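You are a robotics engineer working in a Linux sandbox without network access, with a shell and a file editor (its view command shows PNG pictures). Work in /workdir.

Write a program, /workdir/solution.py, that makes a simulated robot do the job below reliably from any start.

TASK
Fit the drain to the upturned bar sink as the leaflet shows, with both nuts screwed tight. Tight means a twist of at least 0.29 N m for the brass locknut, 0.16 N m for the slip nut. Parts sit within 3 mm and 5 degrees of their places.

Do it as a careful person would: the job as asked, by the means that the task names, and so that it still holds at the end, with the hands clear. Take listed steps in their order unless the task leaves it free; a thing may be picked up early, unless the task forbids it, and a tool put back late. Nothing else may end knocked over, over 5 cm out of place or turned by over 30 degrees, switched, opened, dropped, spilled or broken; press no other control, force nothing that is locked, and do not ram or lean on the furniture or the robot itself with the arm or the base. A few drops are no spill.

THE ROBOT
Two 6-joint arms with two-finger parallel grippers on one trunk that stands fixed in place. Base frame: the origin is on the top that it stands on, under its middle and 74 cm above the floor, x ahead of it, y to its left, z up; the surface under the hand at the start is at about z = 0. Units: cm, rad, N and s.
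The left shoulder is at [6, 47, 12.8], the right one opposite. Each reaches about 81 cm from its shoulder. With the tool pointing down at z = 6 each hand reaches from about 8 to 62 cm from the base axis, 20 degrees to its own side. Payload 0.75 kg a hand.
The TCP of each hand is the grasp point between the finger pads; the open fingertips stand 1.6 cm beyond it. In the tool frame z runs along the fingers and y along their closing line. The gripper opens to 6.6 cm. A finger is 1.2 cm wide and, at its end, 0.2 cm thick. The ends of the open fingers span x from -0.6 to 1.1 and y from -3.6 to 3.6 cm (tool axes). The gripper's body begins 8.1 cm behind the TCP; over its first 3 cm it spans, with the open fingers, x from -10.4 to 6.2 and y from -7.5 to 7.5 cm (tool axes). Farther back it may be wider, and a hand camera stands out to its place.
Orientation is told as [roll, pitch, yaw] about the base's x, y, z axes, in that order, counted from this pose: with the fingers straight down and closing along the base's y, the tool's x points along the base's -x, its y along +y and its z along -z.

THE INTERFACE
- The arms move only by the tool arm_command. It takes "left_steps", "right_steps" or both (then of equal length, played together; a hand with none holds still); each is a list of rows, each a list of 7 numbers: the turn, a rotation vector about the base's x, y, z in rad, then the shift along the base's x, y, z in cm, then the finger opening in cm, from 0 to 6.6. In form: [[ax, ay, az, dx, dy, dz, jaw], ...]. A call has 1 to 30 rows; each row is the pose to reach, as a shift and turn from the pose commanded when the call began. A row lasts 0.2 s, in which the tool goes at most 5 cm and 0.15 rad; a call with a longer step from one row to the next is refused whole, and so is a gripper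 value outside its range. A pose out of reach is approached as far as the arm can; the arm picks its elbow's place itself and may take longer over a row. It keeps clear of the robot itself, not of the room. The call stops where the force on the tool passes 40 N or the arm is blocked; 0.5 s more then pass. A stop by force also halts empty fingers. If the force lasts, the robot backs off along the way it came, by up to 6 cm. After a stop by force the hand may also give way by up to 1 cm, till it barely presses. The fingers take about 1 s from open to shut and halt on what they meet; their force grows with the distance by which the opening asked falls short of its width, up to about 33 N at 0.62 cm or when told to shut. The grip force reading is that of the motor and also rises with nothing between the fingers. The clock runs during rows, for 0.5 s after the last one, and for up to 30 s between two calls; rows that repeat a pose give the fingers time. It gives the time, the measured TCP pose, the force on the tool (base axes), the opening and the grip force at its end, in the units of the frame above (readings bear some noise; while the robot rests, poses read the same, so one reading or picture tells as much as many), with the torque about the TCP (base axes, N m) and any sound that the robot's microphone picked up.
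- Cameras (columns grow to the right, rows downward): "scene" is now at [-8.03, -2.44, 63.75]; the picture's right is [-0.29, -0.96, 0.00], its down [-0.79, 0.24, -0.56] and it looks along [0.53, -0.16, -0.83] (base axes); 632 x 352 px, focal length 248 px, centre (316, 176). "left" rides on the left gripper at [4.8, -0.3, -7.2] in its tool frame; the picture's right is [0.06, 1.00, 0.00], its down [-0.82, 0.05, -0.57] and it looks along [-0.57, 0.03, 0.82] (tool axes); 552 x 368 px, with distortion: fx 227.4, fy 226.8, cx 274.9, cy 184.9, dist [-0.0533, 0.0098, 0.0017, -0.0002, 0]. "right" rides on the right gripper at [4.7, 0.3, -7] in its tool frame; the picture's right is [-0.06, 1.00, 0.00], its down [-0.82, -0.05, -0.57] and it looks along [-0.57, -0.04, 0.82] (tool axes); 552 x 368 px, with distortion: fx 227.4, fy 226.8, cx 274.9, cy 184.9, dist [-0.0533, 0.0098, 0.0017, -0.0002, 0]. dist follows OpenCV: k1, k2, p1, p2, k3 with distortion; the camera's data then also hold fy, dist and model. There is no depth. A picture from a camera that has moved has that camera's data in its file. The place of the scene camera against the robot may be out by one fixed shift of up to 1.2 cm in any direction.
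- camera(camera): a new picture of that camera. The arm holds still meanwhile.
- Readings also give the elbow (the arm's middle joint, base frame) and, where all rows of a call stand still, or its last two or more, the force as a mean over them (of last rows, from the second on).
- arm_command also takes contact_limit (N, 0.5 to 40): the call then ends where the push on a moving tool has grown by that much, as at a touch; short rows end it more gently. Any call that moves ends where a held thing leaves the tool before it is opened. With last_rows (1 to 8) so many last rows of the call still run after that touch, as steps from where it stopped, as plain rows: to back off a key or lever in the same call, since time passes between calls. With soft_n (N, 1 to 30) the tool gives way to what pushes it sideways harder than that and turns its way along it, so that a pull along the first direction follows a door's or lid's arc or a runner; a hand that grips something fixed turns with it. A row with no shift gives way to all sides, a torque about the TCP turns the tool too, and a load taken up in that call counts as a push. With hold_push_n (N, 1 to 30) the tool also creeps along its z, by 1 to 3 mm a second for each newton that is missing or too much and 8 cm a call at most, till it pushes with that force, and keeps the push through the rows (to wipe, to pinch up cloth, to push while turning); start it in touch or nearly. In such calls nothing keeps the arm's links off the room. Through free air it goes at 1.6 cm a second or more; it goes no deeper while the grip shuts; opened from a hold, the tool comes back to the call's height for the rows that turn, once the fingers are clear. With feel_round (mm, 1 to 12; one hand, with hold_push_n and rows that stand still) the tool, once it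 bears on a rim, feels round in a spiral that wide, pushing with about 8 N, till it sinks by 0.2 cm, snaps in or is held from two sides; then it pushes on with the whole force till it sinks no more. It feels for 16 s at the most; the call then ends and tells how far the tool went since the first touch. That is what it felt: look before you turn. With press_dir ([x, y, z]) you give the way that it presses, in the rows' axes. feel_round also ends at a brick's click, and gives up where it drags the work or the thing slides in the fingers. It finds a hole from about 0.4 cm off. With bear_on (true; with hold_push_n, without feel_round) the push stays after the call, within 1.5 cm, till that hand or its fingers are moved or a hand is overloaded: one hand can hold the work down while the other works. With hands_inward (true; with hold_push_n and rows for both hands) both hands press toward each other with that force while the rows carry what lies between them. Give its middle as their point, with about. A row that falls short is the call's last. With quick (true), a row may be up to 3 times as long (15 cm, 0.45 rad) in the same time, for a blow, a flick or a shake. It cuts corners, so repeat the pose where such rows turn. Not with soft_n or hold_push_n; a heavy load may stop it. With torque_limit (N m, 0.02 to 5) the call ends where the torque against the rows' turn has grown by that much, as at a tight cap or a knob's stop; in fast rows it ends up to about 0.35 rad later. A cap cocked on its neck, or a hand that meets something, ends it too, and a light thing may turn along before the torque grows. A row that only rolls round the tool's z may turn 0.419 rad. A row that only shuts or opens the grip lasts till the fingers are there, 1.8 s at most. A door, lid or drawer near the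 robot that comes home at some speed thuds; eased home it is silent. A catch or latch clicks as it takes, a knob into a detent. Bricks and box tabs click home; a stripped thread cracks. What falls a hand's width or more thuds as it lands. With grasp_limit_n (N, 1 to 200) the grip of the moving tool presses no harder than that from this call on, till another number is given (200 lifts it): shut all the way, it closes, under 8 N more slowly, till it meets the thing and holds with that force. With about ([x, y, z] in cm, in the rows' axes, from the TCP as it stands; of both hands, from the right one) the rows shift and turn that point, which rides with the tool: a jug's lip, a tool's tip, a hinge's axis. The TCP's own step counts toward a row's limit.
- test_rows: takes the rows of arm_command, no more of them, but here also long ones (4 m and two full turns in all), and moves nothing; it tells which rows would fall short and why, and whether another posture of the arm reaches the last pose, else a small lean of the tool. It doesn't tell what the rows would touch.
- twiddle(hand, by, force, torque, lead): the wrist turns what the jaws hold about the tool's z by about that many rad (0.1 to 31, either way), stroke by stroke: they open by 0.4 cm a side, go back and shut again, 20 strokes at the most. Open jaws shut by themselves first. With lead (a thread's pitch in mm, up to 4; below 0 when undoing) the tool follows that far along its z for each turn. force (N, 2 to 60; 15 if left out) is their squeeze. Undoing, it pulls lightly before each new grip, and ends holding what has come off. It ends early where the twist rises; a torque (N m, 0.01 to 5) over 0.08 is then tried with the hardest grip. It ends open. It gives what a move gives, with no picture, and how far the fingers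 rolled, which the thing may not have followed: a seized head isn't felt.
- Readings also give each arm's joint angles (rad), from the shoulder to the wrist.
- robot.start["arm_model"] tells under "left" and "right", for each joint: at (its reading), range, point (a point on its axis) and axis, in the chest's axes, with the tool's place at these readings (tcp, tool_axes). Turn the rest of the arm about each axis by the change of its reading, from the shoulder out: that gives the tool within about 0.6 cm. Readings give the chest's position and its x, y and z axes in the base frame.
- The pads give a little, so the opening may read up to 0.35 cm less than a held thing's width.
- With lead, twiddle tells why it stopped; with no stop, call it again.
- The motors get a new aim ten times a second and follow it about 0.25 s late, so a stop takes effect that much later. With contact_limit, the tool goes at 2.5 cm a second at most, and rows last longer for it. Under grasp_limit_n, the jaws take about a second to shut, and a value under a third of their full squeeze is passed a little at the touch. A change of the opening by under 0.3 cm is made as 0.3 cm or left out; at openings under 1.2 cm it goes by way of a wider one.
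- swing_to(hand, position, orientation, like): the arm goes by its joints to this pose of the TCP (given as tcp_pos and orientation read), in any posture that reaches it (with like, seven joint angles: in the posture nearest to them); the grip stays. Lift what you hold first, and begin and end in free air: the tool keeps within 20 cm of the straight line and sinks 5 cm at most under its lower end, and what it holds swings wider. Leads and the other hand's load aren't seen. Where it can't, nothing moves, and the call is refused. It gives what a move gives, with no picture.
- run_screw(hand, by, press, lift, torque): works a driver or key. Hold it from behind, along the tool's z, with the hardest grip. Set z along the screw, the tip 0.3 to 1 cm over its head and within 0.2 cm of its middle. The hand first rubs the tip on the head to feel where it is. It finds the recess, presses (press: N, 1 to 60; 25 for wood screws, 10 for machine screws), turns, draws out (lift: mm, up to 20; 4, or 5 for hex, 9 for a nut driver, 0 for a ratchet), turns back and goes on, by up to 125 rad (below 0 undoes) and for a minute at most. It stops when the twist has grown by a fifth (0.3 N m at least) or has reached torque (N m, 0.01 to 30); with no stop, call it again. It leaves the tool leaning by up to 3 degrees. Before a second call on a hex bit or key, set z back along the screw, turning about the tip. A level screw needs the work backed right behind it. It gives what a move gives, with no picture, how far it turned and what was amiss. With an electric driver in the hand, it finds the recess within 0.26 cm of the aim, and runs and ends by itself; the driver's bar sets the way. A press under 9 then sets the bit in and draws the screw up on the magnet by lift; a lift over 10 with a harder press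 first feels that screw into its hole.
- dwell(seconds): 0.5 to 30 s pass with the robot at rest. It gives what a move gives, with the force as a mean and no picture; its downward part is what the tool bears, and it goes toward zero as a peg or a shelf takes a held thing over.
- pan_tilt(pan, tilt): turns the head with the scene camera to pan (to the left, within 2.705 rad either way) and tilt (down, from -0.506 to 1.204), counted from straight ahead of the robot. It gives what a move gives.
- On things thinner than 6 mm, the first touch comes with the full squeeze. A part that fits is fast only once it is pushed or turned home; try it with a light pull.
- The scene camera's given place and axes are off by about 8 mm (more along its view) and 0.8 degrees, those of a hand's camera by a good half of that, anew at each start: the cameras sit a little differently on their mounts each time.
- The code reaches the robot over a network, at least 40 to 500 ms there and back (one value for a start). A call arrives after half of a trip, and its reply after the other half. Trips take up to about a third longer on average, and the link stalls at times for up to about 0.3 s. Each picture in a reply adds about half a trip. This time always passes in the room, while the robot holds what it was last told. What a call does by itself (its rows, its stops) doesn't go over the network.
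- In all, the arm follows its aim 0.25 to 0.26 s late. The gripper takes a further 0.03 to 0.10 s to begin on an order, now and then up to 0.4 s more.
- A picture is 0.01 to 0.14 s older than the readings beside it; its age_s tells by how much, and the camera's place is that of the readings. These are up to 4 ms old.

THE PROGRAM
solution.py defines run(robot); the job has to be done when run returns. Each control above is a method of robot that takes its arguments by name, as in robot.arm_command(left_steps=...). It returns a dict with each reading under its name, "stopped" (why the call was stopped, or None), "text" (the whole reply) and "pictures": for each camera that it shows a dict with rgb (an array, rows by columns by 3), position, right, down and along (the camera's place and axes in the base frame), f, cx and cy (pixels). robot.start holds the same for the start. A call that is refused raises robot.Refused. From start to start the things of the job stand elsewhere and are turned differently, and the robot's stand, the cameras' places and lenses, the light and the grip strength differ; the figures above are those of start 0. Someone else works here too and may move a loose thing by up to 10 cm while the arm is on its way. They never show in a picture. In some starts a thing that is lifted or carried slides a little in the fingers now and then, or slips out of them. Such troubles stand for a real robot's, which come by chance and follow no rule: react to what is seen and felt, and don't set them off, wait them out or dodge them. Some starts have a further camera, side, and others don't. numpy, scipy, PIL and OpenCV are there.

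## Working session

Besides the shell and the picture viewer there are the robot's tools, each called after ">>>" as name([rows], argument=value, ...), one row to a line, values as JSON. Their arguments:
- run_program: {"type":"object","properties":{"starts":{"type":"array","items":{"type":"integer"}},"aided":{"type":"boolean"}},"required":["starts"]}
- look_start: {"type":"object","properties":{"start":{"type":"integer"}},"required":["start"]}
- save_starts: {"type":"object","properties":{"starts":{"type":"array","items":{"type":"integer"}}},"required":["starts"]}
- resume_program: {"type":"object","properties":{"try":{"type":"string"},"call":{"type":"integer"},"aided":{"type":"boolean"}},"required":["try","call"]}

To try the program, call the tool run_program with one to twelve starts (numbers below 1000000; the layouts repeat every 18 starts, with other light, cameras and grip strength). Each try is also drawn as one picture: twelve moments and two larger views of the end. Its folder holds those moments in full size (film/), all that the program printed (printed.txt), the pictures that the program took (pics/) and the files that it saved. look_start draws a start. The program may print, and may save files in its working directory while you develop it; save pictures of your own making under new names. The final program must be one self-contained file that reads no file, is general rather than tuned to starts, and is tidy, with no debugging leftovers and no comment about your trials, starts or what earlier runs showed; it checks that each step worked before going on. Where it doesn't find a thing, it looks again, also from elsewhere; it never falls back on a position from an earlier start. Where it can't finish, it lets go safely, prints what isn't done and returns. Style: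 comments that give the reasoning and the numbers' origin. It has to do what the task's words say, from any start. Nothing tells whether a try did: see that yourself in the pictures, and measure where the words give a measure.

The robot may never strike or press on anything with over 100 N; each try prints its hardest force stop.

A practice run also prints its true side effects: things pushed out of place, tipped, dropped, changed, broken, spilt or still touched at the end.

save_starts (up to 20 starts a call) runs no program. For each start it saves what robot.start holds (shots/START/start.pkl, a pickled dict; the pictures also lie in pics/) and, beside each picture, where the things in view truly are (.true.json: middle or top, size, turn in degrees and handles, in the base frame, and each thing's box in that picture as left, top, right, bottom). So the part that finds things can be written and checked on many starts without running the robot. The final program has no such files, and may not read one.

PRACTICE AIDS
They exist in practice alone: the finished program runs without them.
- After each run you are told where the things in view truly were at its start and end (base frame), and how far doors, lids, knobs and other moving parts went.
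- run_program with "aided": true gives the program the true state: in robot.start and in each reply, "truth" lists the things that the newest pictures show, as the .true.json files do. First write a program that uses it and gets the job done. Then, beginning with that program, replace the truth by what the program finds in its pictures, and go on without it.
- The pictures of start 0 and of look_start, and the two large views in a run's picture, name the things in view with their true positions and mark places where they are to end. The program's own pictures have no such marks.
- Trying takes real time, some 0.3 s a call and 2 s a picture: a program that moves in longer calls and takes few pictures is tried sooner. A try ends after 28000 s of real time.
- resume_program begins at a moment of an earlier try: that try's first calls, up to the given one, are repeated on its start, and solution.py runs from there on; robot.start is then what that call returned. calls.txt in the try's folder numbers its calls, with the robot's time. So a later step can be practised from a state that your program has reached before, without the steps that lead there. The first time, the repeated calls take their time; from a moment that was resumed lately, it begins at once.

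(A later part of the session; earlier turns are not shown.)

>>> run_program(starts=[114,115,116,117,118,119,120,121,122,123,124,125], aided=true)

```text
start 114: the program ran to its end; ended at 1759 s after 661 calls; force stops 3, the hardest at 46 N; side effects: drain cup was dropped, not set down; drain locknut was dropped, not set down; picture: runs/024_start114/film.png
truly, at the start (base frame, cm): rubber gasket middle [22.0, 27.5, 1.8], turned -90.0 degrees; friction ring middle [37.0, 27.5, 1.7], turned -90.0 degrees; pressure cup middle [50.2, -13.3, 2.6], turned -147.0 degrees; sealing washer middle [17.3, -23.2, 0.8], turned 18.0 degrees; flanged tailpiece middle [41.2, -39.1, 4.0], turned -134.0 degrees; brass locknut middle [8.4, -31.2, 0.6], turned -169.0 degrees; slip nut middle [32.4, 40.9, 0.8], turned -170.0 degrees; drain leaflet middle [55.8, 27.9, 13.3], turned -86.0 degrees
truly, at the end (base frame, cm): rubber gasket middle [32.7, 35.2, 1.1], turned -87.0 degrees; friction ring middle [33.2, 20.9, 1.8], turned -45.0 degrees; pressure cup middle [18.5, -27.7, 3.7], turned -49.0 degrees; sealing washer middle [29.5, -46.5, 0.8], turned 71.0 degrees; flanged tailpiece middle [44.2, -36.7, 2.0], turned 17.0 degrees; brass locknut middle [31.8, -23.5, 0.6], turned 117.0 degrees; slip nut middle [33.1, 42.8, 1.1], turned 114.0 degrees; drain leaflet middle [57.4, 26.9, 13.3], turned -80.0 degrees
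Going at it again: the fingers did not get down to the sealing washer.
Going at it again: the fingers did not get down to the sealing washer.
Going at it again: the sealing washer is not where it was.
Going at it again: the sealing washer does not lie as it seemed to.
Going at it again: the sealing washer is not where it was.
Going at it again: the rubber gasket is not where it was.
Going at it again: the fingers did not get down to the pressure cup.
Going at it again: the fingers did not get down to the pressure cup.
Going at it again: the pressure cup is not where it was.

start 115: the program ran to its end; ended at 1494 s after 513 calls; force stops 0; side effects: drain locknut is still touched; drain locknut was dropped, not set down; drain cup was dropped, not set down; picture: runs/024_start115/film.png
truly, at the start (base frame, cm): rubber gasket middle [22.0, 37.5, 1.8], turned -90.0 degrees; friction ring middle [37.0, 37.5, 1.7], turned -90.0 degrees; pressure cup middle [30.4, -20.8, 2.6], turned 50.0 degrees; sealing washer middle [47.2, 2.7, 0.8], turned 31.0 degrees; flanged tailpiece middle [16.9, -12.4, 4.0], turned 7.0 degrees; slip nut middle [35.9, 58.5, 0.8], turned 119.0 degrees; drain leaflet middle [54.5, 34.9, 13.3], turned -89.0 degrees
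truly, at the end (base frame, cm): rubber gasket middle [35.0, 36.5, 1.1], turned -98.0 degrees; friction ring middle [34.1, 44.2, 1.4], turned 19.0 degrees; pressure cup middle [40.5, -31.8, 2.6], turned 31.0 degrees; flanged tailpiece middle [16.9, -12.4, 4.0], turned 7.0 degrees; slip nut middle [39.8, 51.6, 0.8], turned 95.0 degrees; drain leaflet middle [55.5, 35.0, 13.3], turned -87.0 degrees
Going at it again: the tailpiece is not where it was.
Going at it again: the tailpiece is not where it was.
Going at it again: the tailpiece is not where it was.
Going at it again: the tailpiece is not where it was.
Going at it again: the friction ring does not lie as it seemed to.
Going at it again: the friction ring does not lie as it seemed to.
Going at it again: the locknut slipped out of the fingers.
Going at it again: the fingers did not get down to the locknut.
Going at it again: the fingers did not get down to the locknut.
Going at it again: the fingers did not get down to the locknut.
Going at it again: the left arm was stopped on its way.
Going at it again: the left arm was stopped on its way.
Going at it again: the left arm was stopped on its way.
Going at it again: the left arm was stopped on its way.
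Going at it again: the left arm was stopped on its way.
Going at it again: the left arm was stopped on its way.
Going at it again: the left arm was stopped on its way.
Going at it again: the left arm was stopped on its way.
Going at it again: the left arm was stopped on its way.
Going at it again: the left arm was stopped on its way.
Going at it again: the left arm was stopped on its way.
Going at it again: the left arm was stopped on its way.
Going at it again: the left arm was stopped on its way.
Going at it again: the left arm was stopped on its way.
Going at it again: the left arm was stopped on its way.
Going at it again: the left arm was stopped on its way.
Going at it again: the left arm was stopped on its way.
Going at it again: the left arm was stopped on its way.
Going at it again: the left arm was stopped on its way.
Going at it again: the left arm was stopped on its way.
Going at it again: the slip nut is not where it was.

start 116: the program ran to its end; ended at 1059 s after 470 calls; force stops 0; side effects: drain nut on the floor; drain cup was dropped, not set down; drain locknut was dropped, not set down; picture: runs/024_start116/film.png
truly, at the start (base frame, cm): rubber gasket middle [22.0, 27.5, 1.8], turned -90.0 degrees; friction ring middle [37.0, 27.5, 1.7], turned -90.0 degrees; pressure cup middle [39.1, -33.2, 2.6], turned -142.0 degrees; sealing washer middle [2.2, -15.9, 0.8], turned -19.0 degrees; flanged tailpiece middle [40.1, -19.4, 4.0], turned 65.0 degrees; brass locknut middle [8.0, -32.8, 0.6], turned -150.0 degrees; slip nut middle [33.3, 48.8, 0.8], turned -49.0 degrees; drain leaflet middle [57.3, 20.7, 13.3], turned -90.0 degrees
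truly, at the end (base frame, cm): rubber gasket middle [26.4, 21.9, 2.0], turned 21.0 degrees; friction ring middle [34.3, 37.5, 0.1], turned 29.0 degrees; pressure cup middle [33.8, -38.2, 2.6], turned 113.0 degrees; sealing washer middle [31.8, -24.4, 0.8], turned -32.0 degrees; flanged tailpiece middle [21.9, -24.3, 1.9], turned -61.0 degrees; brass locknut middle [11.9, -24.1, 0.6], turned -115.0 degrees; slip nut middle [-19.7, 33.3, -73.2], turned -36.0 degrees; drain leaflet middle [57.3, 20.7, 13.3], turned -90.0 degrees
Going at it again: set down for a better grasp.
Going at it again: the tailpiece does not lie as it seemed to.

start 117: the program ran to its end; ended at 1650 s after 749 calls; force stops 1, the hardest at 47 N; side effects: drain cup was dropped, not set down; drain locknut was dropped, not set down; picture: runs/024_start117/film.png
truly, at the start (base frame, cm): rubber gasket middle [22.0, 27.5, 1.8], turned -90.0 degrees; friction ring middle [37.0, 27.5, 1.7], turned -90.0 degrees; pressure cup middle [51.6, -9.4, 2.6], turned -163.0 degrees; sealing washer middle [32.9, -25.2, 0.8], turned -62.0 degrees; flanged tailpiece middle [23.9, -39.0, 4.0], turned -14.0 degrees; brass locknut middle [2.9, -11.5, 0.6], turned -32.0 degrees; slip nut middle [21.5, 41.5, 0.8], turned -22.0 degrees; drain leaflet middle [57.1, 23.8, 13.3], turned -88.0 degrees
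truly, at the end (base frame, cm): 
Going at it again: the fingers did not get down to the locknut.
Going at it again: set down for a better grasp.
Going at it again: set down for a better grasp.
Going at it again: set down for a better grasp.
Going at it again: set down for a better grasp.
Going at it again: set down for a better grasp.
Going at it again: set down for a better grasp.
Going at it again: set down for a better grasp.
Going at it again: set down for a better grasp.
Going at it again: set down for a better grasp.
Going at it again: set down for a better grasp.
Going at it again: set down for a better grasp.
Going at it again: set down for a better grasp.
Going at it again: set down for a better grasp.
Going at it again: set down for a better grasp.

start 118: the program ran to its end; ended at 1320 s after 578 calls; force stops 0; side effects: drain cup was dropped, not set down; drain locknut was dropped, not set down; picture: runs/024_start118/film.png
truly, at the start (base frame, cm): rubber gasket middle [27.0, 27.5, 1.8], turned -90.0 degrees; friction ring middle [42.0, 27.5, 1.7], turned -90.0 degrees; pressure cup middle [50.9, -22.2, 2.6], turned -128.0 degrees; flanged tailpiece middle [41.9, -45.5, 4.0], turned 65.0 degrees; brass locknut middle [31.4, -31.8, 0.6], turned -157.0 degrees; slip nut middle [39.4, 40.6, 0.8], turned -61.0 degrees; drain leaflet middle [60.8, 26.2, 13.3], turned -94.0 degrees
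truly, at the end (base frame, cm): rubber gasket middle [12.2, 15.9, 0.2], turned -57.0 degrees; friction ring middle [26.2, 40.1, 0.1], turned 53.0 degrees; pressure cup middle [25.1, -20.4, 3.7], turned -13.0 degrees; flanged tailpiece middle [38.0, -44.1, 4.0], turned -82.0 degrees; brass locknut middle [34.2, -30.0, 0.6], turned 41.0 degrees; slip nut middle [40.6, 43.9, 0.8], turned 50.0 degrees; drain leaflet middle [64.9, 26.2, 13.3], turned -92.0 degrees
Going at it again: the slip nut does not lie as it seemed to.
Going at it again: the slip nut is not where it was.
Going at it again: the slip nut is not where it was.
Going at it again: the slip nut does not lie as it seemed to.
Going at it again: the slip nut is not where it was.
Going at it again: the fingers missed the slip nut.
Going at it again: the fingers missed the slip nut.
Going at it again: the slip nut is not where it was.
Going at it again: the pressure cup slipped out of the fingers.

start 119: the program ran to its end; ended at 1006 s after 400 calls; force stops 0; side effects: drain cup was dropped, not set down; drain locknut was dropped, not set down; picture: runs/024_start119/film.png
truly, at the start (base frame, cm): rubber gasket middle [27.0, 22.5, 1.8], turned -90.0 degrees; friction ring middle [42.0, 22.5, 1.7], turned -90.0 degrees; pressure cup middle [50.3, -29.3, 2.6], turned 32.0 degrees; sealing washer middle [48.3, -46.7, 0.8], turned 79.0 degrees; flanged tailpiece middle [22.5, -26.1, 4.0], turned 33.0 degrees; brass locknut middle [30.9, -29.4, 0.6], turned -89.0 degrees; slip nut middle [43.7, 41.2, 0.8], turned 132.0 degrees
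truly, at the end (base frame, cm): rubber gasket middle [11.6, 15.8, 0.2], turned 111.0 degrees; friction ring middle [42.4, 22.0, 1.7], turned -90.0 degrees; pressure cup middle [11.8, -16.2, 2.6], turned 155.0 degrees; sealing washer middle [37.7, -44.1, 0.8], turned 21.0 degrees; flanged tailpiece middle [33.6, -34.1, 4.0], turned -131.0 degrees; brass locknut middle [33.1, -26.0, 0.6], turned -107.0 degrees; slip nut middle [37.7, 43.9, 0.8], turned -75.0 degrees; drain leaflet middle [61.6, 28.8, 13.3], turned -86.0 degrees
Going at it again: the locknut does not lie as it seemed to.
Going at it again: the sealing washer is not where it was.
Going at it again: the tailpiece does not lie as it seemed to.

start 120: the program ran to its end; ended at 1018 s after 450 calls; force stops 0; side effects: drain cup was dropped, not set down; drain locknut was dropped, not set down; picture: runs/024_start120/film.png
truly, at the start (base frame, cm): rubber gasket middle [22.0, 22.5, 1.8], turned -90.0 degrees; friction ring middle [37.0, 22.5, 1.7], turned -90.0 degrees; pressure cup middle [48.6, -11.5, 2.6], turned -62.0 degrees; sealing washer middle [29.2, -36.2, 0.8], turned -110.0 degrees; flanged tailpiece middle [37.6, -51.0, 4.0], turned 98.0 degrees; brass locknut middle [34.1, -26.9, 0.6], turned 131.0 degrees; slip nut middle [33.5, 41.7, 0.8], turned -94.0 degrees; drain leaflet middle [56.7, 22.4, 13.3], turned -91.0 degrees
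truly, at the end (base frame, cm): rubber gasket middle [11.6, 16.3, 0.2], turned 55.0 degrees; friction ring middle [33.5, 32.5, 0.1], turned -133.0 degrees; pressure cup middle [34.2, -43.7, 2.6], turned -62.0 degrees; sealing washer middle [29.5, -37.5, 0.8], turned -110.0 degrees; flanged tailpiece middle [34.5, -19.0, 3.5], turned 44.0 degrees; brass locknut middle [34.1, -29.7, 0.6], turned 117.0 degrees; slip nut middle [33.4, 44.4, 0.8], turned -129.0 degrees; drain leaflet middle [56.7, 22.4, 13.3], turned -91.0 degrees

start 121: the program ran to its end; ended at 1154 s after 467 calls; force stops 0; side effects: drain cup was dropped, not set down; picture: runs/024_start121/film.png
truly, at the start (base frame, cm): rubber gasket middle [17.0, 32.5, 1.8], turned -90.0 degrees; friction ring middle [32.0, 32.5, 1.7], turned -90.0 degrees; pressure cup middle [30.2, -32.4, 2.6], turned -158.0 degrees; sealing washer middle [18.2, -23.0, 0.8], turned -99.0 degrees; flanged tailpiece middle [36.1, -14.4, 4.0], turned -117.0 degrees; brass locknut middle [6.5, -31.3, 0.6], turned -107.0 degrees; slip nut middle [19.9, 50.4, 0.8], turned -9.0 degrees; drain leaflet middle [50.1, 31.8, 13.3], turned -91.0 degrees
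truly, at the end (base frame, cm): rubber gasket middle [30.1, 25.8, 1.5], turned -57.0 degrees; friction ring middle [30.2, 43.9, 0.1], turned -162.0 degrees; pressure cup middle [30.0, -30.2, 2.6], turned 128.0 degrees; sealing washer middle [22.0, -20.1, 0.8], turned 147.0 degrees; flanged tailpiece middle [11.7, -17.8, 4.0], turned -169.0 degrees; brass locknut middle [29.9, -44.1, 0.6], turned 151.0 degrees; slip nut middle [22.4, 50.2, 0.8], turned -49.0 degrees; drain leaflet middle [50.1, 31.8, 13.3], turned -91.0 degrees
Going at it again: the sealing washer does not lie as it seemed to.
Going at it again: the sealing washer is not where it was.
Going at it again: the tailpiece slipped out of the fingers.

start 122: the program ran to its end; ended at 1574 s after 614 calls; force stops 13, the hardest at 47 N; side effects: drain cup was dropped, not set down; drain locknut was dropped, not set down; picture: runs/024_start122/film.png
truly, at the start (base frame, cm): rubber gasket middle [22.0, 27.5, 1.8], turned -90.0 degrees; friction ring middle [37.0, 27.5, 1.7], turned -90.0 degrees; pressure cup middle [45.9, -23.2, 2.6], turned 176.0 degrees; sealing washer middle [1.6, -23.5, 0.8], turned -14.0 degrees; flanged tailpiece middle [32.0, -42.4, 4.0], turned 81.0 degrees; brass locknut middle [23.7, -24.7, 0.6], turned 92.0 degrees; slip nut middle [26.2, 46.9, 0.8], turned -48.0 degrees; drain leaflet middle [54.9, 33.7, 13.3], turned -88.0 degrees
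truly, at the end (base frame, cm): rubber gasket middle [26.7, 22.1, 2.0], turned -144.0 degrees; friction ring middle [34.6, 39.7, 0.1], turned -132.0 degrees; pressure cup middle [32.2, -28.1, 2.6], turned 18.0 degrees; sealing washer middle [14.2, -26.0, 0.8], turned 114.0 degrees; flanged tailpiece middle [68.1, -32.7, 2.0], turned -5.0 degrees; brass locknut middle [34.0, -44.0, 0.6], turned -121.0 degrees; slip nut middle [12.4, 20.0, 0.8], turned -8.0 degrees; drain leaflet middle [54.9, 33.7, 13.3], turned -88.0 degrees
Going at it again: the fingers did not get down to the slip nut.
Going at it again: the fingers did not get down to the tailpiece.
Going at it again: the fingers did not get down to the tailpiece.
Going at it again: the fingers did not get down to the tailpiece.
Going at it again: the fingers did not get down to the tailpiece.
Going at it again: the fingers did not get down to the tailpiece.
Going at it again: the fingers did not get down to the tailpiece.
Going at it again: the fingers did not get down to the tailpiece.
Going at it again: the fingers did not get down to the tailpiece.
Going at it again: the fingers did not get down to the tailpiece.
Going at it again: the fingers did not get down to the tailpiece.
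Going at it again: the fingers did not get down to the tailpiece.
Going at it again: the tailpiece does not lie as it seemed to.
Going at it again: the tailpiece does not lie as it seemed to.
Going at it again: the fingers did not get down to the tailpiece.

start 123: the program ran to its end; ended at 1228 s after 559 calls; force stops 0; side effects: drain cup was dropped, not set down; drain locknut was dropped, not set down; picture: runs/024_start123/film.png
truly, at the start (base frame, cm): rubber gasket middle [27.0, 32.5, 1.8], turned -90.0 degrees; friction ring middle [42.0, 32.5, 1.7], turned -90.0 degrees; pressure cup middle [50.7, -20.1, 2.6], turned -32.0 degrees; sealing washer middle [54.1, -31.9, 0.8], turned -22.0 degrees; flanged tailpiece middle [29.8, -17.6, 4.0], turned 155.0 degrees; brass locknut middle [33.5, -33.1, 0.6], turned 175.0 degrees; slip nut middle [32.3, 50.1, 0.8], turned -117.0 degrees; drain leaflet middle [59.3, 21.2, 13.3], turned -91.0 degrees
truly, at the end (base frame, cm): rubber gasket middle [35.3, 44.3, 0.2], turned 154.0 degrees; friction ring middle [29.3, 26.3, 1.9], turned 176.0 degrees; pressure cup middle [55.8, -14.5, 2.6], turned -27.0 degrees; sealing washer middle [56.3, -36.7, 0.8], turned 21.0 degrees; flanged tailpiece middle [38.8, -39.2, 2.0], turned -130.0 degrees; brass locknut middle [27.5, -23.8, 0.6], turned 70.0 degrees; slip nut middle [11.8, 15.9, 0.8], turned 71.0 degrees; drain leaflet middle [59.3, 21.2, 13.3], turned -91.0 degrees
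Going at it again: set down for a better grasp.
Going at it again: set down for a better grasp.
Going at it again: the slip nut slipped out of the fingers.
Going at it again: the slip nut does not lie as it seemed to.
Going at it again: the slip nut does not lie as it seemed to.
Going at it again: the tailpiece is not where it was.

start 124: the program ran to its end; ended at 2054 s after 706 calls; force stops 4, the hardest at 53 N; side effects: drain nut on the floor; drain locknut was dropped, not set down; drain cup was dropped, not set down; picture: runs/024_start124/film.png
truly, at the start (base frame, cm): rubber gasket middle [27.0, 27.5, 1.8], turned -90.0 degrees; friction ring middle [42.0, 27.5, 1.7], turned -90.0 degrees; pressure cup middle [54.0, -4.3, 2.6], turned -156.0 degrees; sealing washer middle [48.0, -26.3, 0.8], turned 101.0 degrees; flanged tailpiece middle [57.3, -20.0, 4.0], turned 80.0 degrees; brass locknut middle [11.7, -23.8, 0.6], turned -34.0 degrees; slip nut middle [27.6, 49.6, 0.8], turned -68.0 degrees; drain leaflet middle [60.6, 35.5, 13.3], turned -93.0 degrees
truly, at the end (base frame, cm): rubber gasket middle [22.2, 20.0, 1.4], turned -18.0 degrees; friction ring middle [37.9, 22.3, 1.9], turned -54.0 degrees; pressure cup middle [69.4, -18.4, 3.8], turned -78.0 degrees; sealing washer middle [30.6, -26.0, 0.8], turned -123.0 degrees; flanged tailpiece middle [48.7, -7.5, 1.9], turned 4.0 degrees; brass locknut middle [38.7, -43.9, 0.6], turned 49.0 degrees; slip nut middle [-34.7, -30.4, -73.2], turned 176.0 degrees; drain leaflet middle [65.9, 35.8, 13.3], turned -90.0 degrees
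Going at it again: the tailpiece is not where it was.
Going at it again: the tailpiece is not where it was.
Going at it again: the fingers did not get down to the pressure cup.
Going at it again: the pressure cup is not where it was.
Going at it again: the fingers did not get down to the pressure cup.
Going at it again: the pressure cup is not where it was.
Going at it again: the fingers did not get down to the pressure cup.
Going at it again: the pressure cup does not lie as it seemed to.
Going at it again: the fingers did not get down to the pressure cup.
Going at it again: the fingers did not get down to the pressure cup.
Going at it again: the pressure cup is not where it was.
Going at it again: the fingers did not get down to the pressure cup.
Going at it again: the pressure cup is not where it was.
Going at it again: the fingers did not get down to the locknut.
Going at it again: the locknut is not where it was.
Going at it again: the fingers missed the friction ring.
Going at it again: the slip nut is not where it was.
Going at it again: the slip nut does not lie as it seemed to.
Going at it again: the slip nut does not lie as it seemed to.
Going at it again: the slip nut does not lie as it seemed to.
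Going at it again: the slip nut does not lie as it seemed to.
Going at it again: the slip nut is not where it was.

start 125: the program ran to its end; ended at 2268 s after 746 calls; force stops 9, the hardest at 71 N; side effects: drain cup on the floor; drain locknut on the floor; drain cup was dropped, not set down; drain locknut was dropped, not set down; picture: runs/024_start125/film.png
truly, at the start (base frame, cm): rubber gasket middle [22.0, 22.5, 1.8], turned -90.0 degrees; friction ring middle [37.0, 22.5, 1.7], turned -90.0 degrees; pressure cup middle [37.4, -30.6, 2.6], turned -21.0 degrees; sealing washer middle [8.6, -34.1, 0.8], turned 171.0 degrees; flanged tailpiece middle [41.4, -50.3, 4.0], turned -39.0 degrees; brass locknut middle [22.4, -44.3, 0.6], turned -73.0 degrees; slip nut middle [30.6, 34.1, 0.8], turned -114.0 degrees; drain leaflet middle [55.7, 18.3, 13.3], turned -90.0 degrees
truly, at the end (base frame, cm): rubber gasket middle [12.2, 15.9, 0.2], turned -39.0 degrees; friction ring middle [34.7, 43.8, 0.1], turned 22.0 degrees; sealing washer middle [36.2, -44.6, 0.8], turned 71.0 degrees; flanged tailpiece middle [19.0, -30.9, 4.0], turned 160.0 degrees; slip nut middle [34.6, 31.7, 0.8], turned -24.0 degrees
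Going at it again: the right arm was stopped on its way.
Going at it again: the locknut is not where it was.
Going at it again: the locknut is not where it was.
Going at it again: the locknut does not lie as it seemed to.
Going at it again: the locknut is not where it was.
Going at it again: the locknut is not where it was.
Going at it again: the locknut is not where it was.
Going at it again: the locknut does not lie as it seemed to.
Going at it again: the locknut does not lie as it seemed to.
Going at it again: the locknut is not where it was.
Going at it again: the left arm was stopped on its way.
Going at it again: the locknut does not lie as it seemed to.
Going at it again: the locknut is not where it was.
Going at it again: the left arm was stopped on its way.
Going at it again: the fingers did not get down to the pressure cup.
Going at it again: the fingers did not get down to the pressure cup.
Going at it again: the fingers did not get down to the pressure cup.
Going at it again: the fingers did not get down to the pressure cup.
Going at it again: the pressure cup is not where it was.
Going at it again: the fingers did not get down to the pressure cup.
Going at it again: the fingers did not get down to the pressure cup.
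Going at it again: the pressure cup is not where it was.
```

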